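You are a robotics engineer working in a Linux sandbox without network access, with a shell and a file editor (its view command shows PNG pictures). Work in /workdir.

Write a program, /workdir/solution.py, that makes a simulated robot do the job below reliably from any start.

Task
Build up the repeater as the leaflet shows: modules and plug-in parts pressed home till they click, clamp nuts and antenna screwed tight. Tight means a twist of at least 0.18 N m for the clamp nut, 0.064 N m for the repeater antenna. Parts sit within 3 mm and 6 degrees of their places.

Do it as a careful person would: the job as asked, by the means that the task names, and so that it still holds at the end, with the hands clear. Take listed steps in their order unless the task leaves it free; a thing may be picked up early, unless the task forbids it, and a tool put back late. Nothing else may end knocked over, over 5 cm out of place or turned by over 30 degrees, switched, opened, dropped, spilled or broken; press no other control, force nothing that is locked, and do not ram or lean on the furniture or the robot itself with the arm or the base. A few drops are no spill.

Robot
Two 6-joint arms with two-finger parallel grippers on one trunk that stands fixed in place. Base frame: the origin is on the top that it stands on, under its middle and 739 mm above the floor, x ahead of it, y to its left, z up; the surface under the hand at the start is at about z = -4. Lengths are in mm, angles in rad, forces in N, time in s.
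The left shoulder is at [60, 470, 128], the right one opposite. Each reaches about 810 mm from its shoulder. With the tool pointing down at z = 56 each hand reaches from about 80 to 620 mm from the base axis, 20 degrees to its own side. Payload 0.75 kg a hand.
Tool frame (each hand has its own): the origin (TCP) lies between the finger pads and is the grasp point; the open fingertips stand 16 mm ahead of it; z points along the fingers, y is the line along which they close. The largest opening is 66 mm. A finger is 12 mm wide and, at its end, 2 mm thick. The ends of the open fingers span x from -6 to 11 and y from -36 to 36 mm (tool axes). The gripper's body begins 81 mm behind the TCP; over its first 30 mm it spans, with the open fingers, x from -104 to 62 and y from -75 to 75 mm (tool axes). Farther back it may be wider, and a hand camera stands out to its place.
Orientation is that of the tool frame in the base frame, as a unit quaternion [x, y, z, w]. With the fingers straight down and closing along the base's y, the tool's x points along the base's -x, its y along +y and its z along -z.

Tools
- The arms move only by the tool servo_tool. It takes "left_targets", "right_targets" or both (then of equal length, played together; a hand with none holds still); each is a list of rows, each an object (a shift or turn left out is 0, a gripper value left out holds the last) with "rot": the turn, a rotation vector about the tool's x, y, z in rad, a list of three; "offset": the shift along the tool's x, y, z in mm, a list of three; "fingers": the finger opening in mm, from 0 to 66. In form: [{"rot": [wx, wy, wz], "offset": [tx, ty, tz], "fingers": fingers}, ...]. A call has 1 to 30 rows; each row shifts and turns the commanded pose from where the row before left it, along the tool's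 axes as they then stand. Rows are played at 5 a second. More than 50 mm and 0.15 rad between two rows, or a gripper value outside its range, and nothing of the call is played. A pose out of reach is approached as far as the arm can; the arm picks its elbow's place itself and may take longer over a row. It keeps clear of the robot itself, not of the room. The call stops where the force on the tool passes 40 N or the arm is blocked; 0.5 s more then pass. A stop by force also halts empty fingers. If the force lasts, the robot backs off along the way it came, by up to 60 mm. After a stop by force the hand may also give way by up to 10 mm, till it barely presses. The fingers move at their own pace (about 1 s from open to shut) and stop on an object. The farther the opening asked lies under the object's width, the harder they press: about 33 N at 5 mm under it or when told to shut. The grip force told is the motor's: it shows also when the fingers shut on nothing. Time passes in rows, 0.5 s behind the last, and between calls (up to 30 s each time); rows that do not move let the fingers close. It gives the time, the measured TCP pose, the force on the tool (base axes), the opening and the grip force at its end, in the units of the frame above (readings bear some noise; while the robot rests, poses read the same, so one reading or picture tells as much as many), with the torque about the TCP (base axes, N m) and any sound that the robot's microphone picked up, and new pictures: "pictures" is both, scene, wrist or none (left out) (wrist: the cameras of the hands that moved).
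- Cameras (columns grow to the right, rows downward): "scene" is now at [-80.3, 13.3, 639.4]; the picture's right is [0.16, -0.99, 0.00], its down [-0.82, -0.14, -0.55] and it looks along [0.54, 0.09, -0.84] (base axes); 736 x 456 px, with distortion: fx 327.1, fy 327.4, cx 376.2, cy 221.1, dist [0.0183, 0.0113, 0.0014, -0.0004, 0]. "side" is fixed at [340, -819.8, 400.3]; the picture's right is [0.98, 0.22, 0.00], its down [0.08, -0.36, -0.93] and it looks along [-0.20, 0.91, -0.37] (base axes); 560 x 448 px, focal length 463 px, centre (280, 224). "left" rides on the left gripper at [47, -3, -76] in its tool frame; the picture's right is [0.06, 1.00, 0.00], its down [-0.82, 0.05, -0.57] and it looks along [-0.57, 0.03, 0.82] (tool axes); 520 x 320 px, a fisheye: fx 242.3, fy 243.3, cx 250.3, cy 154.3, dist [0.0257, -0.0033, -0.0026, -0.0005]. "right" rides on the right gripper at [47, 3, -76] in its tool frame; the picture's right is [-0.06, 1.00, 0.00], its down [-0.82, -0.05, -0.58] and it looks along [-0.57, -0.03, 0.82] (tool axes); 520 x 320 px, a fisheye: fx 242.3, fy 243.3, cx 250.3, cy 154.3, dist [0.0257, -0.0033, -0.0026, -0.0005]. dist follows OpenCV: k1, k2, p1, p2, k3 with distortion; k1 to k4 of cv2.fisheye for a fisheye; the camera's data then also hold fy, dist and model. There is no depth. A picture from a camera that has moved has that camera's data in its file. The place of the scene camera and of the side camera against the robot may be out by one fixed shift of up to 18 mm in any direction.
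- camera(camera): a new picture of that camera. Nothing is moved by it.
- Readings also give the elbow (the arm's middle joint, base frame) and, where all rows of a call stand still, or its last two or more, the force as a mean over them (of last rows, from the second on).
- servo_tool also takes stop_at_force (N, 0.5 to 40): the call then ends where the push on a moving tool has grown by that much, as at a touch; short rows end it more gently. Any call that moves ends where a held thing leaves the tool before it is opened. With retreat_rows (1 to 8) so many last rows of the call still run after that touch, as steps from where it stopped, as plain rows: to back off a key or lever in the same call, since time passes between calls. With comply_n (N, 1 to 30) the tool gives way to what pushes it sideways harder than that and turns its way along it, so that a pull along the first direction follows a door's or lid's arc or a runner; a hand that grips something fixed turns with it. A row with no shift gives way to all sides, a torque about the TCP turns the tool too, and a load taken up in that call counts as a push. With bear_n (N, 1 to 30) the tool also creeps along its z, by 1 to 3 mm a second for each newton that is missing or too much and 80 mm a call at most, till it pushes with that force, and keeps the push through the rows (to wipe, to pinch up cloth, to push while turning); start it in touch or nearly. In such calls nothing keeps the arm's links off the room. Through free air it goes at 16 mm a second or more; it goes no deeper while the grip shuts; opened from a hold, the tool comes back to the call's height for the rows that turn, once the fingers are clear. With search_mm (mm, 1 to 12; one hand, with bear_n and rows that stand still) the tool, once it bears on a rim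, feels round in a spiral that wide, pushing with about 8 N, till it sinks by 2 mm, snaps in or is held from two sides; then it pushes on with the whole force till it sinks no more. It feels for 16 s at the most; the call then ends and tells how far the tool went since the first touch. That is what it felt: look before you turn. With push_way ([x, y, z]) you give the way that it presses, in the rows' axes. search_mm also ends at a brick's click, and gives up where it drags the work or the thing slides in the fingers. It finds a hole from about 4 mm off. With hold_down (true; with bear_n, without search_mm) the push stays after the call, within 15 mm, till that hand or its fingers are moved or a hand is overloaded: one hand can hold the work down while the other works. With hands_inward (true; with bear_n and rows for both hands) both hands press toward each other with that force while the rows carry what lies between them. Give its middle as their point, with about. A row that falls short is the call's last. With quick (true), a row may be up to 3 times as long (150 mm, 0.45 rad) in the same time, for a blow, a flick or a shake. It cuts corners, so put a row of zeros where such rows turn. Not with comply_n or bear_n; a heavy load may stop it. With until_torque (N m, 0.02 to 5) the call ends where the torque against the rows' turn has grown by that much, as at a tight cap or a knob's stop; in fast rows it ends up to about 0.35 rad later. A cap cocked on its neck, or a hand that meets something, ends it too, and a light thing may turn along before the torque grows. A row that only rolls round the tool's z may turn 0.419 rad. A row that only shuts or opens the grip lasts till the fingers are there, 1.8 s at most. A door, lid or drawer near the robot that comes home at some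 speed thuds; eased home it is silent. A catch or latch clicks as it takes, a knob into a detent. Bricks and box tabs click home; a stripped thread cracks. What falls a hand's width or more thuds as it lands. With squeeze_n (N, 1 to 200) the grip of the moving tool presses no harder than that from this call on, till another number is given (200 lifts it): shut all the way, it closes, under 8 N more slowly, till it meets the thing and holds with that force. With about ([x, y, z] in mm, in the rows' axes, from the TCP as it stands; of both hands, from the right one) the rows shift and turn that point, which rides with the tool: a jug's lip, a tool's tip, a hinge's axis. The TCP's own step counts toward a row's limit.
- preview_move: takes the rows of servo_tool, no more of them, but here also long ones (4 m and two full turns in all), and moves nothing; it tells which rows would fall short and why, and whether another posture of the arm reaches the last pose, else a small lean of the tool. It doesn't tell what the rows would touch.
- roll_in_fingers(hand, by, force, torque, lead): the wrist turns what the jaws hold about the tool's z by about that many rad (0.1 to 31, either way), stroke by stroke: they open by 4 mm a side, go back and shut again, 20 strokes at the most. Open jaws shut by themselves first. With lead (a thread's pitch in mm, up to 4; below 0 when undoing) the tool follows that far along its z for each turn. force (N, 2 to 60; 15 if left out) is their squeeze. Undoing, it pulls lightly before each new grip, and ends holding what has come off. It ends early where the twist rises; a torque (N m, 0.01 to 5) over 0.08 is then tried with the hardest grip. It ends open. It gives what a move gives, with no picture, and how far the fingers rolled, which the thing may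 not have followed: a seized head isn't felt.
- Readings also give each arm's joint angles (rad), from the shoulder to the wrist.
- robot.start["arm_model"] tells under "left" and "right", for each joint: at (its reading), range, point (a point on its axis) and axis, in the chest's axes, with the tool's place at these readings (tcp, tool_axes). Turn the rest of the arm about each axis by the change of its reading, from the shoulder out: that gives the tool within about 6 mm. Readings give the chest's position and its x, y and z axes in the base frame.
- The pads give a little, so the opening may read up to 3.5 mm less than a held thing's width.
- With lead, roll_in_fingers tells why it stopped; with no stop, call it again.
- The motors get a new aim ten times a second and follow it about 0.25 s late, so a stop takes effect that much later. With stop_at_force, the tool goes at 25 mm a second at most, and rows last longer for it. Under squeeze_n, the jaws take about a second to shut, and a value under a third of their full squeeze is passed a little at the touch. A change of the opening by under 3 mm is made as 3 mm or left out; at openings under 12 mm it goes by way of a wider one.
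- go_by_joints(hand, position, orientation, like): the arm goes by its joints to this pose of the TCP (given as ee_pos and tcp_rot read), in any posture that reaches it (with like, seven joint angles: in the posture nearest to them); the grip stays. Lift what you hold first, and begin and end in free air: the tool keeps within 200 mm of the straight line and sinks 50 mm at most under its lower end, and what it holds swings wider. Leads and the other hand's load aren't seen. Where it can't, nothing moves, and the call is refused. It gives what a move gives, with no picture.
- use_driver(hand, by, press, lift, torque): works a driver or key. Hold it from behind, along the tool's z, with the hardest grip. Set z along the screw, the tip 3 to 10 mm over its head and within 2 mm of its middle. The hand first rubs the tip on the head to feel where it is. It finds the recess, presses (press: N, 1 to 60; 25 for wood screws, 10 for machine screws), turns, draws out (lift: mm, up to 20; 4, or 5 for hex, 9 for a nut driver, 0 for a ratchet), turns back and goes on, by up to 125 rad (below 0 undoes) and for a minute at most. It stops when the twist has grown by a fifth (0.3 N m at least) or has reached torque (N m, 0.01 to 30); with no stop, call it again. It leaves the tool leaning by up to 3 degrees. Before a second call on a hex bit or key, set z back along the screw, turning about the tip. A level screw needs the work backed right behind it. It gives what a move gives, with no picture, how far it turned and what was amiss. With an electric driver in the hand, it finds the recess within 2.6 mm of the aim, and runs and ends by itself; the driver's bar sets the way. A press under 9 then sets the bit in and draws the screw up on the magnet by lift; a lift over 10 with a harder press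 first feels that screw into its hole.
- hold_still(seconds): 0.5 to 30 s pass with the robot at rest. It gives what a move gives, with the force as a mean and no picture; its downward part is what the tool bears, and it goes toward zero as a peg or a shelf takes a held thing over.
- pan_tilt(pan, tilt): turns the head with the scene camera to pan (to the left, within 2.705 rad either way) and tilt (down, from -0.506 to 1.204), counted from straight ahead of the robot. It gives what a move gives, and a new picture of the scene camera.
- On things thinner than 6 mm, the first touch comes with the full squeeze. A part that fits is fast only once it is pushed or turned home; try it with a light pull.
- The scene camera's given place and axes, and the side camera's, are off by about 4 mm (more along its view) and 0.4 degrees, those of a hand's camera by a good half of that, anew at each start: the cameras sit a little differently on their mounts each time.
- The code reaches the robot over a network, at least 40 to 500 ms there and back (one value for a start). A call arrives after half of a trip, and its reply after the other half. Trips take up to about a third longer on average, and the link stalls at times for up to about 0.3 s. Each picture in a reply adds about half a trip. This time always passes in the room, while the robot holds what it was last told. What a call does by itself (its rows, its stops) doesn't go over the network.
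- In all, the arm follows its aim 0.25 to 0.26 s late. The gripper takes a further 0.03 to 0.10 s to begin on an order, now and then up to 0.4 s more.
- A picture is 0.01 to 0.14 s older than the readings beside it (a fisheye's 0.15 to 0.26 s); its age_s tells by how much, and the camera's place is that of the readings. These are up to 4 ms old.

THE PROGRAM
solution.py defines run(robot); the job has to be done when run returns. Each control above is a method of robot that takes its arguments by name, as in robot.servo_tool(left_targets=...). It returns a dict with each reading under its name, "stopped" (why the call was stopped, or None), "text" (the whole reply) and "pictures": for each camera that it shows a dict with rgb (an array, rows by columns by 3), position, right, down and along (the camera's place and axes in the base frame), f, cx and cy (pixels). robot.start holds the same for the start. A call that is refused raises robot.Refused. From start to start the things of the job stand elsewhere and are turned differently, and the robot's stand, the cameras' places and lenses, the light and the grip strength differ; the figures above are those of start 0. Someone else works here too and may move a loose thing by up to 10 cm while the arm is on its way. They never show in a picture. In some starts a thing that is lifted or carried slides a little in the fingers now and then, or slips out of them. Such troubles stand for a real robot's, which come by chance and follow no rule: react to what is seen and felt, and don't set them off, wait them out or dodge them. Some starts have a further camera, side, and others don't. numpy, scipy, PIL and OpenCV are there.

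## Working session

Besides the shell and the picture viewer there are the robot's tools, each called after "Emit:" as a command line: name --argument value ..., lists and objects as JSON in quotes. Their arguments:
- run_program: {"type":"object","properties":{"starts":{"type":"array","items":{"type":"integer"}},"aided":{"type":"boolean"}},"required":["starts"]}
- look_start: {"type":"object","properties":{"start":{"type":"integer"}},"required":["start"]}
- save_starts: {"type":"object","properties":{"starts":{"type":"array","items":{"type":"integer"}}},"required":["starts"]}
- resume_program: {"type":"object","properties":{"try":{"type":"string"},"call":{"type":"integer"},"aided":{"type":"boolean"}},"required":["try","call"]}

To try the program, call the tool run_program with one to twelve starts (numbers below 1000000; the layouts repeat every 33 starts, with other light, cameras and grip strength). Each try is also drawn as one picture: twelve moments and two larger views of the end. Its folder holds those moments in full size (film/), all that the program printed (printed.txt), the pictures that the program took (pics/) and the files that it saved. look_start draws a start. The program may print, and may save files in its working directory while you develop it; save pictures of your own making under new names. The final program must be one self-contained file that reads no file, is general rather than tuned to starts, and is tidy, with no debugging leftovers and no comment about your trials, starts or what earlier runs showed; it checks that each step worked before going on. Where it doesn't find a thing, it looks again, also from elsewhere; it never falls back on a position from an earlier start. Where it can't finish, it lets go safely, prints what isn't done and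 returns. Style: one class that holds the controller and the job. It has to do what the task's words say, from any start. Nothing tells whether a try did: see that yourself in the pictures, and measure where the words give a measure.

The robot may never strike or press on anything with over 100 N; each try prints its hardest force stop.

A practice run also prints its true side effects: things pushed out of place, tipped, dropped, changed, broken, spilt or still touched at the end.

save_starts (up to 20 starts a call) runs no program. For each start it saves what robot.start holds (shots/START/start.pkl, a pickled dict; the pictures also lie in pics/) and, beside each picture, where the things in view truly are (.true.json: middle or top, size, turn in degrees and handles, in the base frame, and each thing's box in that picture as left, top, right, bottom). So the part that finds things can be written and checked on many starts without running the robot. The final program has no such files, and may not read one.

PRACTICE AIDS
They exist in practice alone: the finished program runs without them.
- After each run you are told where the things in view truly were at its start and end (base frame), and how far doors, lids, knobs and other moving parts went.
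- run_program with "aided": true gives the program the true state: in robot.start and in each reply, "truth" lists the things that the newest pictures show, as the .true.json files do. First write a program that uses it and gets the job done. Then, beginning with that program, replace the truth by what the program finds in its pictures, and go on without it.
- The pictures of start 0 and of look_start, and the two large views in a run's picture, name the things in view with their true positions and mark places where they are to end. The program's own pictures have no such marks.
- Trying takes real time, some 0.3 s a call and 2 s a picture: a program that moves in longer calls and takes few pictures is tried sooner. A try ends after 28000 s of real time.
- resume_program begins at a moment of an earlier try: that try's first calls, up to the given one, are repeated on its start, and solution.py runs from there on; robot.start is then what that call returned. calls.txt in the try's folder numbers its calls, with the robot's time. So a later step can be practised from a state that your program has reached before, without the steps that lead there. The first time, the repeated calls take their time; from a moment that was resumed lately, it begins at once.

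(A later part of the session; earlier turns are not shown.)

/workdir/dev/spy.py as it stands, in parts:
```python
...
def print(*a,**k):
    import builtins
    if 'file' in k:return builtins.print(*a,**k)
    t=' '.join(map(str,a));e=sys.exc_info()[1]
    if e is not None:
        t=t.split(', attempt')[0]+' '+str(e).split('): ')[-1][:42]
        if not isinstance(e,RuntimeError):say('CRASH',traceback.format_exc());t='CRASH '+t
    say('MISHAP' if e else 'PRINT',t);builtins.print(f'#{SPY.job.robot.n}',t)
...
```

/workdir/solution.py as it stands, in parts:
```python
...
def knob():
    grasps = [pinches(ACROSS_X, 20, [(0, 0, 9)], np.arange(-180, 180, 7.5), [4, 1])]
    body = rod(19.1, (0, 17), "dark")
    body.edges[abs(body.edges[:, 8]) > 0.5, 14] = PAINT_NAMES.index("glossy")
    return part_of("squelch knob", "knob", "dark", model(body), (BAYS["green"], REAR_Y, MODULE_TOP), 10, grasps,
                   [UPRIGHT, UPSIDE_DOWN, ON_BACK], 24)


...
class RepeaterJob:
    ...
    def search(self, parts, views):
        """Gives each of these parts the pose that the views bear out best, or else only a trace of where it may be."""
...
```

View /workdir/v/a.png

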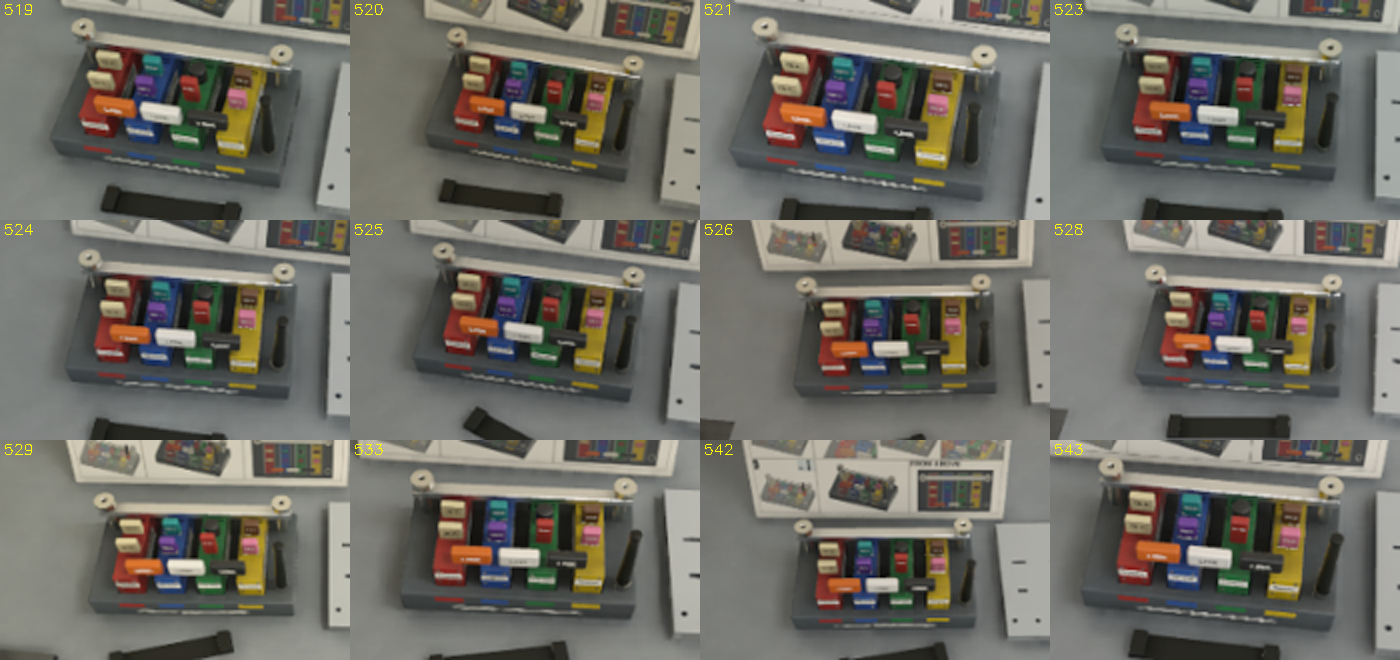

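Emit:
run_program --starts '[530,531,532,534,535,536,537,538,539,540,541,544]'

```text
start 530: the program ran to its end; ended at 2481 s after 882 calls; force stops 0; side effects: none; picture: runs/049_start530/film.png
truly, at the start (base frame, mm): clamp bar middle [138.0, 65.0, 13.0], turned -69.0 degrees; power module middle [460.0, 347.0, 12.0], turned 83.0 degrees; receiver module middle [277.0, 296.0, 12.0], turned 93.0 degrees; control module middle [430.0, 463.0, 12.0], turned -112.0 degrees; transmitter module middle [90.0, 288.0, 12.0], turned -71.0 degrees; orange link plug middle [58.0, -295.0, 2.0], turned -95.0 degrees; white link plug middle [564.0, -263.0, 2.0], turned -170.0 degrees; black link plug middle [299.0, -399.0, 2.0], turned 11.0 degrees; purple channel crystal middle [392.0, -54.0, 1.0], turned -9.0 degrees; teal channel crystal middle [110.0, -98.0, 1.0], turned -150.0 degrees; pink channel crystal middle [471.0, -353.0, 1.0], turned 29.0 degrees; brown channel crystal middle [26.0, -169.0, 1.0], turned -37.0 degrees; blade fuse middle [112.0, -249.0, 0.0], turned -135.0 degrees; blade fuse middle [454.0, -263.0, 0.0], turned -178.0 degrees; plan key middle [222.0, -339.0, 27.0], turned -89.0 degrees; squelch knob middle [478.0, -198.0, 5.0], turned -59.0 degrees
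truly, at the end (base frame, mm): clamp bar middle [331.0, 52.0, 72.0], turned -90.0 degrees; power module middle [284.0, 130.0, 38.0], turned -89.0 degrees; receiver module middle [284.0, 78.0, 38.0], turned -89.0 degrees; control module middle [285.0, 26.0, 43.0], turned -89.0 degrees; transmitter module middle [286.0, -26.0, 38.0], turned -89.0 degrees; orange link plug middle [236.0, 104.0, 73.0], turned -89.0 degrees; white link plug middle [237.0, 52.0, 73.0], turned -89.0 degrees; black link plug middle [238.0, 0.0, 73.0], turned -90.0 degrees; purple channel crystal middle [269.0, 78.0, 76.0], turned 91.0 degrees; teal channel crystal middle [299.0, 79.0, 76.0], turned 90.0 degrees; pink channel crystal middle [270.0, -26.0, 76.0], turned 91.0 degrees; brown channel crystal middle [300.0, -25.0, 76.0], turned 91.0 degrees; blade fuse middle [268.0, 130.0, 74.0], turned -89.0 degrees; blade fuse middle [298.0, 131.0, 74.0], turned 91.0 degrees; plan key middle [269.0, 26.0, 81.0], turned -90.0 degrees; squelch knob middle [299.0, 27.0, 77.0], turned -174.0 degrees
antenna, attempt 1: it hangs by its edge
The repeater is built up.

start 531: the program ran to its end; ended at 2014 s after 815 calls; force stops 0; side effects: none; picture: runs/049_start531/film.png
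truly, at the start (base frame, mm): clamp bar middle [198.0, 48.0, 10.0], turned -99.0 degrees; power module middle [450.0, 425.0, 9.0], turned 76.0 degrees; receiver module middle [242.0, 276.0, 9.0], turned -147.0 degrees; control module middle [264.0, 432.0, 9.0], turned -109.0 degrees; transmitter module middle [425.0, 286.0, 9.0], turned -59.0 degrees; orange link plug middle [321.0, -224.0, 16.0], turned -87.0 degrees; white link plug middle [185.0, -259.0, -1.0], turned 29.0 degrees; black link plug middle [192.0, -139.0, -1.0], turned -176.0 degrees; purple channel crystal middle [631.0, -196.0, -1.0], turned -91.0 degrees; teal channel crystal middle [251.0, -247.0, -1.0], turned 151.0 degrees; pink channel crystal middle [283.0, -388.0, -1.0], turned 138.0 degrees; brown channel crystal middle [550.0, -189.0, -1.0], turned 159.0 degrees; blade fuse middle [252.0, -317.0, -2.0], turned 91.0 degrees; blade fuse middle [500.0, -52.0, -2.0], turned 175.0 degrees; plan key middle [328.0, -343.0, 24.0], turned -87.0 degrees; squelch knob middle [463.0, -384.0, 2.0], turned -60.0 degrees
truly, at the end (base frame, mm): clamp bar middle [423.0, 53.0, 70.0], turned -87.0 degrees; power module middle [374.0, 128.0, 35.0], turned -87.0 degrees; receiver module middle [376.0, 76.0, 35.0], turned -87.0 degrees; control module middle [379.0, 24.0, 40.0], turned -87.0 degrees; transmitter module middle [381.0, -28.0, 35.0], turned -87.0 degrees; orange link plug middle [327.0, 99.0, 70.0], turned -87.0 degrees; white link plug middle [330.0, 47.0, 70.0], turned 93.0 degrees; black link plug middle [332.0, -5.0, 70.0], turned 92.0 degrees; purple channel crystal middle [360.0, 75.0, 73.0], turned 94.0 degrees; teal channel crystal middle [390.0, 76.0, 73.0], turned 93.0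 degrees; pink channel crystal middle [365.0, -29.0, 73.0], turned 93.0 degrees; brown channel crystal middle [395.0, -27.0, 73.0], turned 93.0 degrees; blade fuse middle [358.0, 127.0, 71.0], turned 93.0 degrees; blade fuse middle [388.0, 128.0, 71.0], turned 92.0 degrees; plan key middle [363.0, 23.0, 78.0], turned -87.0 degrees; squelch knob middle [393.0, 24.0, 74.0], turned -99.0 degrees
The repeater is built up.

start 532: the program ran to its end; ended at 3359 s after 934 calls; force stops 0; side effects: none; picture: runs/049_start532/film.png
truly, at the start (base frame, mm): clamp bar middle [225.0, 92.0, 10.0], turned -92.0 degrees; power module middle [269.0, 552.0, 9.0], turned 141.0 degrees; receiver module middle [93.0, 270.0, 9.0], turned 145.0 degrees; control module middle [420.0, 265.0, 9.0], turned 95.0 degrees; transmitter module middle [437.0, 389.0, 9.0], turned -152.0 degrees; orange link plug middle [574.0, -272.0, -1.0], turned -179.0 degrees; white link plug middle [169.0, -47.0, -1.0], turned 93.0 degrees; black link plug middle [328.0, -91.0, -1.0], turned 163.0 degrees; purple channel crystal middle [489.0, -20.0, -1.0], turned 43.0 degrees; teal channel crystal middle [568.0, -192.0, -1.0], turned -88.0 degrees; pink channel crystal middle [194.0, -126.0, -1.0], turned 107.0 degrees; brown channel crystal middle [190.0, -276.0, -1.0], turned -47.0 degrees; blade fuse middle [141.0, 85.0, -2.0], turned -114.0 degrees; blade fuse middle [166.0, -188.0, -2.0], turned -31.0 degrees; plan key middle [331.0, -323.0, 24.0], turned -86.0 degrees; squelch knob middle [570.0, -339.0, 2.0], turned 73.0 degrees
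truly, at the end (base frame, mm): clamp bar middle [419.0, 73.0, 70.0], turned 94.0 degrees; power module middle [367.0, 149.0, 35.0], turned -86.0 degrees; receiver module middle [371.0, 97.0, 35.0], turned -86.0 degrees; control module middle [375.0, 45.0, 40.0], turned -86.0 degrees; transmitter module middle [378.0, -7.0, 35.0], turned -86.0 degrees; orange link plug middle [321.0, 120.0, 70.0], turned 94.0 degrees; white link plug middle [325.0, 68.0, 70.0], turned 93.0 degrees; black link plug middle [329.0, 16.0, 70.0], turned 94.0 degrees; purple channel crystal middle [355.0, 96.0, 73.0], turned 93.0 degrees; teal channel crystal middle [385.0, 98.0, 73.0], turned 94.0 degrees; pink channel crystal middle [362.0, -8.0, 73.0], turned 95.0 degrees; brown channel crystal middle [392.0, -6.0, 73.0], turned 93.0 degrees; blade fuse middle [381.0, 150.0, 71.0], turned 93.0 degrees; blade fuse middle [351.0, 148.0, 72.0], turned 93.0 degrees; plan key middle [331.0, -323.0, 24.0], turned -86.0 degrees; squelch knob middle [347.0, 18.0, 68.0], turned 73.0 degrees
squelch knob, attempt 1: it does not stand in its seat
squelch knob, attempt 2: it is not seen
squelch knob, attempt 3: it is not seen
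squelch knob, attempt 4: it is not seen
squelch knob, attempt 5: it is not seen
squelch knob, attempt 6: it is not seen
squelch knob, attempt 7: it is not seen
squelch knob, attempt 8: it is not seen
Not done: squelch knob, plan key, antenna.

start 534: the program ran to its end; ended at 1848 s after 751 calls; force stops 1, the hardest at 40 N; side effects: none; picture: runs/049_start534/film.png
truly, at the start (base frame, mm): clamp bar middle [180.0, 45.0, 17.0], turned -88.0 degrees; power module middle [181.0, 276.0, 16.0], turned -49.0 degrees; receiver module middle [394.0, 243.0, 30.0], turned -94.0 degrees; control module middle [248.0, 498.0, 16.0], turned 165.0 degrees; transmitter module middle [479.0, 353.0, 16.0], turned -58.0 degrees; orange link plug middle [95.0, -320.0, 6.0], turned -132.0 degrees; white link plug middle [506.0, -228.0, 6.0], turned 113.0 degrees; black link plug middle [343.0, -114.0, 6.0], turned 175.0 degrees; purple channel crystal middle [128.0, -149.0, 5.0], turned -174.0 degrees; teal channel crystal middle [150.0, -307.0, 5.0], turned -67.0 degrees; pink channel crystal middle [441.0, -53.0, 5.0], turned 86.0 degrees; brown channel crystal middle [52.0, -94.0, 5.0], turned 172.0 degrees; blade fuse middle [442.0, -270.0, 4.0], turned -73.0 degrees; blade fuse middle [91.0, -228.0, 4.0], turned -90.0 degrees; plan key middle [231.0, -341.0, 31.0], turned -93.0 degrees; squelch knob middle [224.0, -181.0, 27.0], turned 56.0 degrees
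truly, at the end (base frame, mm): clamp bar middle [367.0, 43.0, 77.0], turned -93.0 degrees; power module middle [327.0, 123.0, 42.0], turned -93.0 degrees; receiver module middle [324.0, 71.0, 42.0], turned -93.0 degrees; control module middle [321.0, 19.0, 47.0], turned -93.0 degrees; transmitter module middle [318.0, -33.0, 42.0], turned -93.0 degrees; orange link plug middle [277.0, 99.0, 77.0], turned 87.0 degrees; white link plug middle [275.0, 47.0, 77.0], turned 87.0 degrees; black link plug middle [272.0, -5.0, 77.0], turned 87.0 degrees; purple channel crystal middle [308.0, 72.0, 80.0], turned 85.0 degrees; teal channel crystal middle [338.0, 70.0, 80.0], turned 87.0 degrees; pink channel crystal middle [302.0, -32.0, 80.0], turned 88.0 degrees; brown channel crystal middle [332.0, -34.0, 80.0], turned 85.0 degrees; blade fuse middle [341.0, 122.0, 78.0], turned 85.0 degrees; blade fuse middle [311.0, 124.0, 79.0], turned 86.0 degrees; plan key middle [305.0, 19.0, 85.0], turned 85.0 degrees; squelch knob middle [335.0, 18.0, 81.0], turned -4.0 degrees
The repeater is built up.

start 535: the program ran to its end; ended at 2174 s after 875 calls; force stops 0; side effects: none; picture: runs/049_start535/film.png
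truly, at the start (base frame, mm): clamp bar middle [231.0, 76.0, 16.0], turned -89.0 degrees; power module middle [399.0, 345.0, 15.0], turned 88.0 degrees; receiver module middle [481.0, 118.0, 15.0], turned -176.0 degrees; control module middle [229.0, 511.0, 15.0], turned -136.0 degrees; transmitter module middle [221.0, 355.0, 15.0], turned 116.0 degrees; orange link plug middle [601.0, -219.0, 5.0], turned 177.0 degrees; white link plug middle [234.0, -399.0, 5.0], turned 5.0 degrees; black link plug middle [143.0, 31.0, 5.0], turned 122.0 degrees; purple channel crystal middle [131.0, -34.0, 5.0], turned 73.0 degrees; teal channel crystal middle [168.0, 169.0, 5.0], turned 50.0 degrees; pink channel crystal middle [407.0, -381.0, 5.0], turned 87.0 degrees; brown channel crystal middle [193.0, -66.0, 5.0], turned -170.0 degrees; blade fuse middle [217.0, -121.0, 4.0], turned -159.0 degrees; blade fuse middle [159.0, -188.0, 4.0], turned -136.0 degrees; plan key middle [307.0, -327.0, 30.0], turned -87.0 degrees; squelch knob middle [211.0, -334.0, 8.0], turned 119.0 degrees
truly, at the end (base frame, mm): clamp bar middle [405.0, 66.0, 76.0], turned -88.0 degrees; power module middle [356.0, 143.0, 41.0], turned -88.0 degrees; receiver module middle [358.0, 91.0, 41.0], turned -88.0 degrees; control module middle [360.0, 39.0, 46.0], turned -88.0 degrees; transmitter module middle [363.0, -13.0, 41.0], turned -88.0 degrees; orange link plug middle [309.0, 115.0, 76.0], turned 92.0 degrees; white link plug middle [311.0, 63.0, 76.0], turned 93.0 degrees; black link plug middle [314.0, 11.0, 76.0], turned 92.0 degrees; purple channel crystal middle [342.0, 90.0, 79.0], turned 92.0 degrees; teal channel crystal middle [372.0, 91.0, 79.0], turned 92.0 degrees; pink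 channel crystal middle [347.0, -14.0, 79.0], turned 92.0 degrees; brown channel crystal middle [377.0, -13.0, 79.0], turned 92.0 degrees; blade fuse middle [370.0, 143.0, 77.0], turned 91.0 degrees; blade fuse middle [340.0, 142.0, 77.0], turned 92.0 degrees; plan key middle [344.0, 38.0, 85.0], turned -90.0 degrees; squelch knob middle [374.0, 39.0, 80.0], turned 17.0 degrees
right clamp nut, attempt 1: it does not go in
The repeater is built up.

start 536: the program ran to its end; ended at 2114 s after 834 calls; force stops 0; side effects: none; picture: runs/049_start536/film.png
truly, at the start (base frame, mm): clamp bar middle [220.0, 192.0, 8.0], turned -89.0 degrees; power module middle [405.0, 482.0, 21.0], turned -81.0 degrees; receiver module middle [76.0, 301.0, 7.0], turned 79.0 degrees; control module middle [277.0, 615.0, 7.0], turned -53.0 degrees; transmitter module middle [389.0, 355.0, 7.0], turned 99.0 degrees; orange link plug middle [572.0, -132.0, -3.0], turned 126.0 degrees; white link plug middle [448.0, -324.0, -3.0], turned 179.0 degrees; black link plug middle [109.0, -135.0, -3.0], turned -135.0 degrees; purple channel crystal middle [188.0, -240.0, -3.0], turned 149.0 degrees; teal channel crystal middle [98.0, 50.0, -3.0], turned 1.0 degrees; pink channel crystal middle [212.0, -78.0, -3.0], turned -114.0 degrees; brown channel crystal middle [136.0, -292.0, -3.0], turned -43.0 degrees; blade fuse middle [176.0, 24.0, -4.0], turned 6.0 degrees; blade fuse middle [450.0, 11.0, -4.0], turned 129.0 degrees; plan key middle [295.0, -271.0, 22.0], turned -86.0 degrees; squelch knob middle [238.0, -33.0, 0.0], turned -174.0 degrees
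truly, at the end (base frame, mm): clamp bar middle [386.0, 127.0, 68.0], turned -87.0 degrees; power module middle [335.0, 201.0, 33.0], turned -86.0 degrees; receiver module middle [339.0, 149.0, 33.0], turned -87.0 degrees; control module middle [342.0, 97.0, 38.0], turned -87.0 degrees; transmitter module middle [345.0, 45.0, 33.0], turned -86.0 degrees; orange link plug middle [289.0, 172.0, 68.0], turned 93.0 degrees; white link plug middle [292.0, 120.0, 68.0], turned 93.0 degrees; black link plug middle [296.0, 68.0, 68.0], turned 94.0 degrees; purple channel crystal middle [323.0, 148.0, 71.0], turned 94.0 degrees; teal channel crystal middle [353.0, 150.0, 71.0], turned 93.0 degrees; pink channel crystal middle [329.0, 44.0, 71.0], turned 93.0 degrees; brown channel crystal middle [359.0, 46.0, 71.0], turned 94.0 degrees; blade fuse middle [319.0, 200.0, 69.0], turned -87.0 degrees; blade fuse middle [349.0, 202.0, 69.0], turned 92.0 degrees; plan key middle [326.0, 96.0, 76.0], turned 93.0 degrees; squelch knob middle [356.0, 98.0, 72.0], turned -155.0 degrees
The repeater is built up.

start 537: the program ran to its end; ended at 1929 s after 731 calls; force stops 0; side effects: none; picture: runs/049_start537/film.png
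truly, at the start (base frame, mm): clamp bar middle [239.0, 106.0, 12.0], turned -94.0 degrees; power module middle [251.0, 333.0, 11.0], turned 61.0 degrees; receiver module middle [437.0, 247.0, 25.0], turned -98.0 degrees; control module middle [272.0, 496.0, 11.0], turned 28.0 degrees; transmitter module middle [474.0, 384.0, 11.0], turned 51.0 degrees; orange link plug middle [109.0, -328.0, 1.0], turned 127.0 degrees; white link plug middle [126.0, -117.0, 1.0], turned -65.0 degrees; black link plug middle [202.0, -104.0, 1.0], turned 68.0 degrees; purple channel crystal middle [213.0, -285.0, 0.0], turned 68.0 degrees; teal channel crystal middle [255.0, -409.0, 0.0], turned -47.0 degrees; pink channel crystal middle [539.0, -450.0, 0.0], turned -39.0 degrees; brown channel crystal middle [657.0, -238.0, 0.0], turned 51.0 degrees; blade fuse middle [573.0, -390.0, -1.0], turned -155.0 degrees; blade fuse middle [44.0, -97.0, -1.0], turned 174.0 degrees; plan key middle [281.0, -346.0, 26.0], turned -93.0 degrees; squelch knob middle [213.0, -236.0, 4.0], turned 55.0 degrees
truly, at the end (base frame, mm): clamp bar middle [420.0, 28.0, 71.0], turned -93.0 degrees; power module middle [378.0, 108.0, 36.0], turned -93.0 degrees; receiver module middle [375.0, 56.0, 36.0], turned -93.0 degrees; control module middle [373.0, 4.0, 42.0], turned -93.0 degrees; transmitter module middle [370.0, -48.0, 37.0], turned -93.0 degrees; orange link plug middle [329.0, 84.0, 72.0], turned 87.0 degrees; white link plug middle [326.0, 32.0, 72.0], turned 88.0 degrees; black link plug middle [323.0, -20.0, 72.0], turned 88.0 degrees; purple channel crystal middle [359.0, 57.0, 75.0], turned 88.0 degrees; teal channel crystal middle [389.0, 55.0, 75.0], turned 87.0 degrees; pink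 channel crystal middle [354.0, -47.0, 75.0], turned 87.0 degrees; brown channel crystal middle [384.0, -49.0, 75.0], turned 86.0 degrees; blade fuse middle [392.0, 107.0, 72.0], turned 87.0 degrees; blade fuse middle [362.0, 108.0, 72.0], turned 87.0 degrees; plan key middle [357.0, 5.0, 80.0], turned 86.0 degrees; squelch knob middle [387.0, 3.0, 76.0], turned 51.0 degrees
The repeater is built up.

start 538: the program ran to its end; ended at 1882 s after 746 calls; force stops 0; side effects: none; picture: runs/049_start538/film.png
truly, at the start (base frame, mm): clamp bar middle [208.0, 29.0, 10.0], turned -73.0 degrees; power module middle [209.0, 261.0, 9.0], turned 18.0 degrees; receiver module middle [514.0, 363.0, 9.0], turned 100.0 degrees; control module middle [422.0, 517.0, 9.0], turned 107.0 degrees; transmitter module middle [341.0, 400.0, 9.0], turned -106.0 degrees; orange link plug middle [484.0, -2.0, -1.0], turned -65.0 degrees; white link plug middle [157.0, -146.0, -1.0], turned -80.0 degrees; black link plug middle [347.0, -391.0, -1.0], turned 2.0 degrees; purple channel crystal middle [98.0, -282.0, -1.0], turned -142.0 degrees; teal channel crystal middle [253.0, -236.0, -1.0], turned 3.0 degrees; pink channel crystal middle [598.0, -265.0, -1.0], turned 75.0 degrees; brown channel crystal middle [442.0, -109.0, -1.0], turned 88.0 degrees; blade fuse middle [598.0, -196.0, -2.0], turned -159.0 degrees; blade fuse middle [406.0, -398.0, -2.0], turned -16.0 degrees; plan key middle [306.0, -339.0, 24.0], turned -90.0 degrees; squelch knob middle [549.0, -198.0, 2.0], turned 82.0 degrees
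truly, at the end (base frame, mm): clamp bar middle [422.0, 50.0, 70.0], turned -90.0 degrees; power module middle [376.0, 129.0, 35.0], turned -90.0 degrees; receiver module middle [376.0, 77.0, 35.0], turned -90.0 degrees; control module middle [376.0, 25.0, 40.0], turned -90.0 degrees; transmitter module middle [376.0, -27.0, 35.0], turned -90.0 degrees; orange link plug middle [328.0, 103.0, 70.0], turned 89.0 degrees; white link plug middle [328.0, 51.0, 70.0], turned 91.0 degrees; black link plug middle [328.0, -1.0, 70.0], turned 90.0 degrees; purple channel crystal middle [360.0, 77.0, 73.0], turned 91.0 degrees; teal channel crystal middle [390.0, 77.0, 73.0], turned 91.0 degrees; pink channel crystal middle [360.0, -27.0, 73.0], turned 90.0 degrees; brown channel crystal middle [390.0, -27.0, 73.0], turned 90.0 degrees; blade fuse middle [390.0, 129.0, 72.0], turned 91.0 degrees; blade fuse middle [360.0, 129.0, 71.0], turned 89.0 degrees; plan key middle [360.0, 25.0, 78.0], turned -89.0 degrees; squelch knob middle [390.0, 25.0, 74.0], turned 14.0 degrees
The repeater is built up.

start 539: the program ran to its end; ended at 2314 s after 826 calls; force stops 0; side effects: none; picture: runs/049_start539/film.png
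truly, at the start (base frame, mm): clamp bar middle [224.0, 25.0, 13.0], turned -86.0 degrees; power module middle [459.0, 239.0, 12.0], turned 6.0 degrees; receiver module middle [310.0, 372.0, 12.0], turned -109.0 degrees; control module middle [485.0, 434.0, 12.0], turned 151.0 degrees; transmitter module middle [139.0, 306.0, 12.0], turned -14.0 degrees; orange link plug middle [102.0, -238.0, 2.0], turned -172.0 degrees; white link plug middle [478.0, -13.0, 2.0], turned 108.0 degrees; black link plug middle [258.0, -240.0, 2.0], turned 91.0 degrees; purple channel crystal middle [486.0, -72.0, 2.0], turned 75.0 degrees; teal channel crystal middle [201.0, -196.0, 2.0], turned 68.0 degrees; pink channel crystal middle [182.0, -269.0, 2.0], turned 172.0 degrees; brown channel crystal middle [214.0, -145.0, 2.0], turned 71.0 degrees; blade fuse middle [124.0, 49.0, 1.0], turned 108.0 degrees; blade fuse middle [135.0, -73.0, 1.0], turned -102.0 degrees; plan key middle [320.0, -358.0, 27.0], turned -86.0 degrees; squelch knob middle [232.0, -395.0, 5.0], turned -178.0 degrees
truly, at the end (base frame, mm): clamp bar middle [404.0, 40.0, 73.0], turned 94.0 degrees; power module middle [353.0, 114.0, 38.0], turned -86.0 degrees; receiver module middle [357.0, 62.0, 38.0], turned -86.0 degrees; control module middle [360.0, 10.0, 43.0], turned -86.0 degrees; transmitter module middle [364.0, -42.0, 38.0], turned -86.0 degrees; orange link plug middle [307.0, 85.0, 73.0], turned 95.0 degrees; white link plug middle [311.0, 32.0, 73.0], turned 94.0 degrees; black link plug middle [314.0, -19.0, 73.0], turned 94.0 degrees; purple channel crystal middle [341.0, 61.0, 76.0], turned 94.0 degrees; teal channel crystal middle [371.0, 63.0, 76.0], turned 94.0 degrees; pink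 channel crystal middle [348.0, -43.0, 76.0], turned 94.0 degrees; brown channel crystal middle [378.0, -41.0, 76.0], turned 94.0 degrees; blade fuse middle [337.0, 113.0, 75.0], turned 94.0 degrees; blade fuse middle [367.0, 114.0, 74.0], turned 93.0 degrees; plan key middle [345.0, 8.0, 81.0], turned -86.0 degrees; squelch knob middle [374.0, 11.0, 77.0], turned -23.0 degrees
clamp bar, attempt 1: it does not go in
clamp bar, attempt 2: stopped in row 7 (left hand): the held thing left the tool; the commanded pose is now the measured one
The repeater is built up.

start 540: the program ran to its end; ended at 2158 s after 764 calls; force stops 0; side effects: none; picture: runs/049_start540/film.png
truly, at the start (base frame, mm): clamp bar middle [201.0, -26.0, 17.0], turned -87.0 degrees; power module middle [163.0, 266.0, 16.0], turned 26.0 degrees; receiver module middle [352.0, 234.0, 16.0], turned -80.0 degrees; control module middle [240.0, 422.0, 16.0], turned 7.0 degrees; transmitter module middle [407.0, 371.0, 16.0], turned -12.0 degrees; orange link plug middle [460.0, -72.0, 6.0], turned -129.0 degrees; white link plug middle [500.0, -185.0, 6.0], turned 132.0 degrees; black link plug middle [437.0, 2.0, 6.0], turned 107.0 degrees; purple channel crystal middle [566.0, -303.0, 5.0], turned -122.0 degrees; teal channel crystal middle [629.0, -211.0, 5.0], turned 133.0 degrees; pink channel crystal middle [655.0, -355.0, 5.0], turned -74.0 degrees; brown channel crystal middle [118.0, -14.0, 5.0], turned 57.0 degrees; blade fuse middle [217.0, -210.0, 4.0], turned -178.0 degrees; blade fuse middle [522.0, -397.0, 4.0], turned 174.0 degrees; plan key middle [307.0, -368.0, 31.0], turned -83.0 degrees; squelch knob middle [299.0, -417.0, 9.0], turned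 37.0 degrees
truly, at the end (base frame, mm): clamp bar middle [376.0, 33.0, 77.0], turned -84.0 degrees; power module middle [321.0, 105.0, 42.0], turned -83.0 degrees; receiver module middle [328.0, 54.0, 42.0], turned -83.0 degrees; control module middle [334.0, 2.0, 47.0], turned -83.0 degrees; transmitter module middle [340.0, -49.0, 42.0], turned -83.0 degrees; orange link plug middle [277.0, 74.0, 77.0], turned 96.0 degrees; white link plug middle [283.0, 23.0, 77.0], turned 97.0 degrees; black link plug middle [289.0, -29.0, 77.0], turned 97.0 degrees; purple channel crystal middle [312.0, 52.0, 80.0], turned 97.0 degrees; teal channel crystal middle [342.0, 55.0, 80.0], turned 96.0 degrees; pink channel crystal middle [324.0, -51.0, 80.0], turned 97.0 degrees; brown channel crystal middle [354.0, -48.0, 80.0], turned 97.0 degrees; blade fuse middle [306.0, 104.0, 78.0], turned 97.0 degrees; blade fuse middle [335.0, 108.0, 78.0], turned 97.0 degrees; plan key middle [318.0, 1.0, 85.0], turned 96.0 degrees; squelch knob middle [348.0, 4.0, 81.0], turned 105.0 degrees
The repeater is built up.

start 541: the program ran to its end; ended at 2527 s after 1040 calls; force stops 1, the hardest at 40 N; side effects: none; picture: runs/049_start541/film.png
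truly, at the start (base frame, mm): clamp bar middle [206.0, 78.0, 17.0], turned -69.0 degrees; power module middle [295.0, 365.0, 16.0], turned -107.0 degrees; receiver module middle [385.0, 259.0, 16.0], turned 86.0 degrees; control module middle [428.0, 505.0, 16.0], turned -48.0 degrees; transmitter module middle [545.0, 326.0, 16.0], turned 71.0 degrees; orange link plug middle [214.0, -88.0, 6.0], turned 67.0 degrees; white link plug middle [219.0, -381.0, 6.0], turned 8.0 degrees; black link plug middle [228.0, -235.0, 6.0], turned 6.0 degrees; purple channel crystal middle [202.0, -159.0, 5.0], turned -51.0 degrees; teal channel crystal middle [280.0, -415.0, 5.0], turned 172.0 degrees; pink channel crystal middle [364.0, -411.0, 5.0], turned -165.0 degrees; brown channel crystal middle [136.0, -308.0, 5.0], turned 117.0 degrees; blade fuse middle [642.0, -321.0, 4.0], turned -124.0 degrees; blade fuse middle [431.0, -116.0, 4.0], turned 96.0 degrees; plan key middle [318.0, -350.0, 31.0], turned -89.0 degrees; squelch knob middle [495.0, 8.0, 9.0], turned 40.0 degrees
truly, at the end (base frame, mm): clamp bar middle [424.0, 44.0, 77.0], turned -88.0 degrees; power module middle [376.0, 120.0, 42.0], turned -88.0 degrees; receiver module middle [377.0, 68.0, 42.0], turned -88.0 degrees; control module middle [379.0, 16.0, 47.0], turned -88.0 degrees; transmitter module middle [381.0, -36.0, 42.0], turned -88.0 degrees; orange link plug middle [329.0, 93.0, 77.0], turned 91.0 degrees; white link plug middle [330.0, 41.0, 77.0], turned 92.0 degrees; black link plug middle [332.0, -12.0, 77.0], turned 92.0 degrees; purple channel crystal middle [361.0, 68.0, 80.0], turned 92.0 degrees; teal channel crystal middle [391.0, 68.0, 80.0], turned 92.0 degrees; pink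 channel crystal middle [365.0, -37.0, 80.0], turned 92.0 degrees; brown channel crystal middle [395.0, -36.0, 80.0], turned 91.0 degrees; blade fuse middle [390.0, 121.0, 78.0], turned 92.0 degrees; blade fuse middle [360.0, 119.0, 78.0], turned 92.0 degrees; plan key middle [363.0, 15.0, 85.0], turned -88.0 degrees; squelch knob middle [393.0, 16.0, 81.0], turned -47.0 degrees
control module, attempt 1: stopped in row 6 (left hand): the force on the tool passed its limit at 40 N (the readings are from after the stop); the commanded pose is now the measured one
right clamp nut, attempt 1: it does not go in
right clamp nut, attempt 2: it does not go in
right clamp nut, attempt 3: it does not stand in its seat
The repeater is built up.

start 544: the program ran to its end; ended at 2539 s after 904 calls; force stops 0; side effects: none; picture: runs/049_start544/film.png
truly, at the start (base frame, mm): clamp bar middle [121.0, 16.0, 11.0], turned -94.0 degrees; power module middle [274.0, 496.0, 10.0], turned 163.0 degrees; receiver module middle [243.0, 236.0, 10.0], turned -88.0 degrees; control module middle [153.0, 347.0, 10.0], turned -69.0 degrees; transmitter module middle [376.0, 353.0, 10.0], turned -1.0 degrees; orange link plug middle [35.0, -132.0, 0.0], turned 92.0 degrees; white link plug middle [183.0, -186.0, 0.0], turned 112.0 degrees; black link plug middle [141.0, -323.0, 0.0], turned 160.0 degrees; purple channel crystal middle [411.0, -35.0, -1.0], turned -83.0 degrees; teal channel crystal middle [535.0, -192.0, -1.0], turned -124.0 degrees; pink channel crystal middle [111.0, -179.0, -1.0], turned 46.0 degrees; brown channel crystal middle [205.0, -411.0, -1.0], turned -105.0 degrees; blade fuse middle [376.0, -119.0, -2.0], turned 107.0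 degrees; blade fuse middle [182.0, -7.0, -2.0], turned -17.0 degrees; plan key middle [253.0, -352.0, 25.0], turned -86.0 degrees; squelch knob middle [451.0, -340.0, 3.0], turned 178.0 degrees
truly, at the end (base frame, mm): clamp bar middle [342.0, 44.0, 70.0], turned -86.0 degrees; power module middle [292.0, 119.0, 35.0], turned -86.0 degrees; receiver module middle [296.0, 68.0, 35.0], turned -87.0 degrees; control module middle [299.0, 16.0, 41.0], turned -86.0 degrees; transmitter module middle [302.0, -36.0, 36.0], turned -86.0 degrees; orange link plug middle [246.0, 91.0, 71.0], turned 95.0 degrees; white link plug middle [249.0, 39.0, 71.0], turned 95.0 degrees; black link plug middle [253.0, -13.0, 71.0], turned 94.0 degrees; purple channel crystal middle [280.0, 67.0, 74.0], turned 94.0 degrees; teal channel crystal middle [310.0, 68.0, 74.0], turned 94.0 degrees; pink channel crystal middle [286.0, -37.0, 74.0], turned 94.0 degrees; brown channel crystal middle [316.0, -35.0, 74.0], turned 94.0 degrees; blade fuse middle [277.0, 118.0, 71.0], turned 93.0 degrees; blade fuse middle [306.0, 120.0, 73.0], turned 93.0 degrees; plan key middle [283.0, 14.0, 79.0], turned 93.0 degrees; squelch knob middle [313.0, 17.0, 75.0], turned 3.0 degrees
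clamp bar, attempt 1: it does not stand in its seat
The repeater is built up.
```

```bash
cd /workdir; ls runs/049_start532/pics | grep png | sort -n | awk -F_ '$1>=690 && $1<=830' | sed 's/.png//;s/_right/R/;s/_left/L/;s/_scene/S/' | tr '\n' ' '; grep -n "def knob" -A14 solution.py; cat > dev/knobstat.py <<'EOF'
import glob,re,numpy as np
np.set_printoptions(suppress=True,precision=1,linewidth=200)
n=k=0
for f in sorted(glob.glob('/workdir/runs/*/dbg.txt')):
    t=open(f).read()
    m=re.search(r'BEGIN squelch knob(.*?)(DONE|GAVE UP) squelch knob',t,re.S)
    if not m:continue
    n+=1;L=m.group(1).split('\n');snap=False;last=None
    for i,l in enumerate(L):
        if 'snap' in l.lower() and 'SNAP ' not in l:snap=True
        if ' miss ' in l:last=l
        if 'check_seat' in l and not snap:
            k+=1;print(f.split('/')[3][:3],f.split('/')[3][-3:],re.sub(' +',' ',last.split('miss')[1].split('aim')[0]),'|',re.sub(' +',' ',l.split('check_seat')[1]),'MISHAP' in L[i+1])
print(n,k)
EOF
python dev/knobstat.py | tail -25
```

```text
693L 694L 695L 698L 703L 707R 708R 712R 713R 719R 723R 724R 725R 728R 732R 733R 734R 738R 739R 741R 744R 749R 750R 751R 755R 756R 757R 761R 767R 770R 773R 776R 777R 781L 785R 789L 790L 791L 792L 793L 795L 796L 799L 802S 803R 804R 805R 806R 808R 812L 814L 815L 816L 817L 818L 821R 822R 825L 826L 828L 830L 793:def knob():
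794-    grasps = [pinches(ACROSS_X, 20, [(0, 0, 9)], np.arange(-180, 180, 7.5), [4, 1])]
795-    body = rod(19.1, (0, 17), "dark")
796-    body.edges[abs(body.edges[:, 8]) > 0.5, 14] = PAINT_NAMES.index("glossy")
797-    return part_of("squelch knob", "knob", "dark", model(body), (BAYS["green"], REAR_Y, MODULE_TOP), 10, grasps,
798-                   [UPRIGHT, UPSIDE_DOWN, ON_BACK], 24)
799-
800-
801-def nut(name, x):
802-    shape = model(disc(at(0, 0, 14), 24.9, "any"), disc(at(0, 0, 14), 6, "dark"), disc(at(0, 0, 4), 24.9, "any", -EY),
803-                  disc(at(0, 0, 0), 13, "any", -EY), disc(at(0, 0, 0), 6, "dark", -EY),
804-                  solid((-12.5, -12.5, 4), (12.5, 12.5, 14)), solid((-6, -6, 0), (6, 6, 4)),
805-                  mirrors=[band(24.9, (4, 14)), band(13, (0, 3.7))])
806-    angles = np.arange(-180, 180, 7.5)
807-    grasps = [pinches(ACROSS_X, 25, [(0, 0, 9)], angles, [3.5, 2]),
017 108  [-0.3 0.9 -0.7 -0.4 -0.4 -0.2] [1.1 1.3 2.1] |  0.58/30 [-0.3 -0.5 1.6 -0.2 -0.6 0. ] False
020 136  [-0.4 2.9 2.3 0.2 0.4 0. ] [-1.4 -4.6 7.7] |  0.61/21 [-7.2 0. 0.4 0.6 0.5 0.2] True
022 201  [-1.1 1.5 -0. 0.5 0.3 0.3] [ 4.1 8.2 10.4] IN  |  0.74/32 [-0.1 -0.7 4.1 -3.6 2.8 0.3] False
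022 208  [-0. 0.6 0.6 0.9 0.9 -0.3] [ 6.8 12.5 9.7] IN  |  0.51/20 [ 0.2 -0.2 0.2 1.8 0.2 -0.1] False
022 210  [ 0.2 -2.9 -2.8 -0.2 0.1 -0. ] [ 4.5 8.6 11.6] IN  |  0.84/17 [-0.7 -2.9 -4.1 -2.2 2.1 0. ] False
028 233  [-0.7 -0.5 -0.7 0.2 1.1 0. ] [-2. -6.2 3.6] IN  |  0.46/21 [-5. -0.4 0.5 3.4 2.1 0.2] True
028 235  [-2.3 3.9 -2.8 1.4 1.7 -0.2] [4.3 6.9 7.5] IN  |  0.71/23 [-0.5 0.3 1.1 0.5 1.1 -0.2] False
028 244  [-0.2 0.1 2.3 0.7 -0.3 -0.3] [-3.2 5.9 3. ] IN  |  0.75/31 [ 0.1 0.4 2.2 4.7 -1.5 -0.3] False
028 245  [-0.5 0.3 3.9 2.3 2.9 1.3] [ -5.2 -11.4 3.9] IN  |  0.63/24 [-0.1 -0.3 1.7 7.2 2.4 1.5] False
028 256  [-2. 2.8 -2.3 -0.2 0.6 1.6] [-4.1 -9.7 1.9] IN  |  0.46/19 [-1.1 1.3 -2.2 -1.2 1.9 1.5] False
029 251  [-0.3 1. -0.4 0.4 -1. 0.4] [-1.4 2.5 5.3] IN  |  0.63/33 [-0.4 -1.8 4.9 -3.5 -0.4 0.4] False
029 281  [-0.8 0.5 0.6 -0.6 0.7 -0.1] [-3.8 -7.1 3.3] IN  |  0.78/31 [-0.5 0. 1.4 1.1 1.8 -0.2] False
029 289  [-1.5 2.4 -1.7 1.3 0. 0.1] [2.2 3.9 4.2] IN  |  0.67/27 [ 0.2 0.8 1. 1.9 -2.3 0.1] False
030 288  [-0.9 1. -1.6 -1. 0.6 -0. ] [ 4.8 -4. 8.2] IN  |  0.49/29 [-2.2 4.2 2.3 -1.5 -6. -0.1] True
030 290  [-0.4 1.5 -0.4 -0.4 -0.1 -0.4] [-0.8 0.2 6.1] IN  |  0.50/29 [-0.4 4. 3.1 0.3 10.8 -0.3] False
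030 291  [ 2.4 2.7 -5. 1.6 0.4 -0.6] [-1.8 -1.4 4.9] IN  |  0.69/13 [ 5.5 6.3 -6.8 -1.2 1. -0.2] True
030 294  [-1.5 1.6 0.3 1. -0.5 0.6] [-4.1 -8.1 2.4] IN  |  0.64/33 [-0.6 0.1 1.1 1.1 0.8 0.6] False
030 296  [-0.2 1.1 -0.2 1.4 0.8 0.2] [0.4 0.2 5.8] IN  |  0.49/20 [-0.5 -0.7 0.9 2.7 2.5 0.2] False
031 292  [-0.4 2.4 -1.1 0.1 -0.3 -0.6] [-1. -5.3 4.2] IN  |  0.65/21 [ 0.3 0.8 0.6 1.3 -2.6 -0.1] False
033 325  [-0.5 2.7 -3.8 -0.3 0. 0.7] [-1.9 2.5 5.9] IN  |  0.83/19 [-0.4 -0. 0. -0.5 0.2 0.7] False
036 389  [-0.2 2.5 -3.6 -2. 1. -0. ] [ 0.8 0.9 10.4] IN  |  0.76/18 [-0.8 -0.1 -0.3 -1.9 2.6 -0.2] False
037 420  [-0.1 -3. -1.4 0.2 0.5 0.6] [-4.2 3.4 3.6] IN  |  0.78/22 [-0.2 -0.9 1.1 -4.1 1.8 0.5] False
037 424  [-0.7 1.7 -1.9 -0. -0.8 -2.3] [ 0.2 -4.3 5.2] IN  |  0.45/31 [-0.7 2.7 1.5 -0.8 -3. -2.2] True
038 453  [-2.4 -0.6 1.4 2.2 2.8 -0.5] [ 4. 13.1 7.5] IN  |  0.76/28 [-1.5 -0.2 1.8 4.2 4.8 -0.4] False
107 26
```

```bash
cd /workdir && python - <<'EOF'
import cv2,numpy as np,glob
d='runs/049_start532/pics/'
names=['755_right','757_right','761_right','767_right','770_right','773_right','776_right','777_right','781_left','785_right','789_left','790_left']
ims=[]
for n in names:
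    im=cv2.imread(d+n+'.png')[:240,60:460];im=np.uint8(255*(im/255)**.7);cv2.putText(im,n,(5,20),0,0.7,(0,255,255),2);ims.append(im)
cv2.imwrite('v/a.png',np.vstack([np.hstack(ims[i:i+4]) for i in range(0,12,4)]))
EOF
```

```text
(no output)
```

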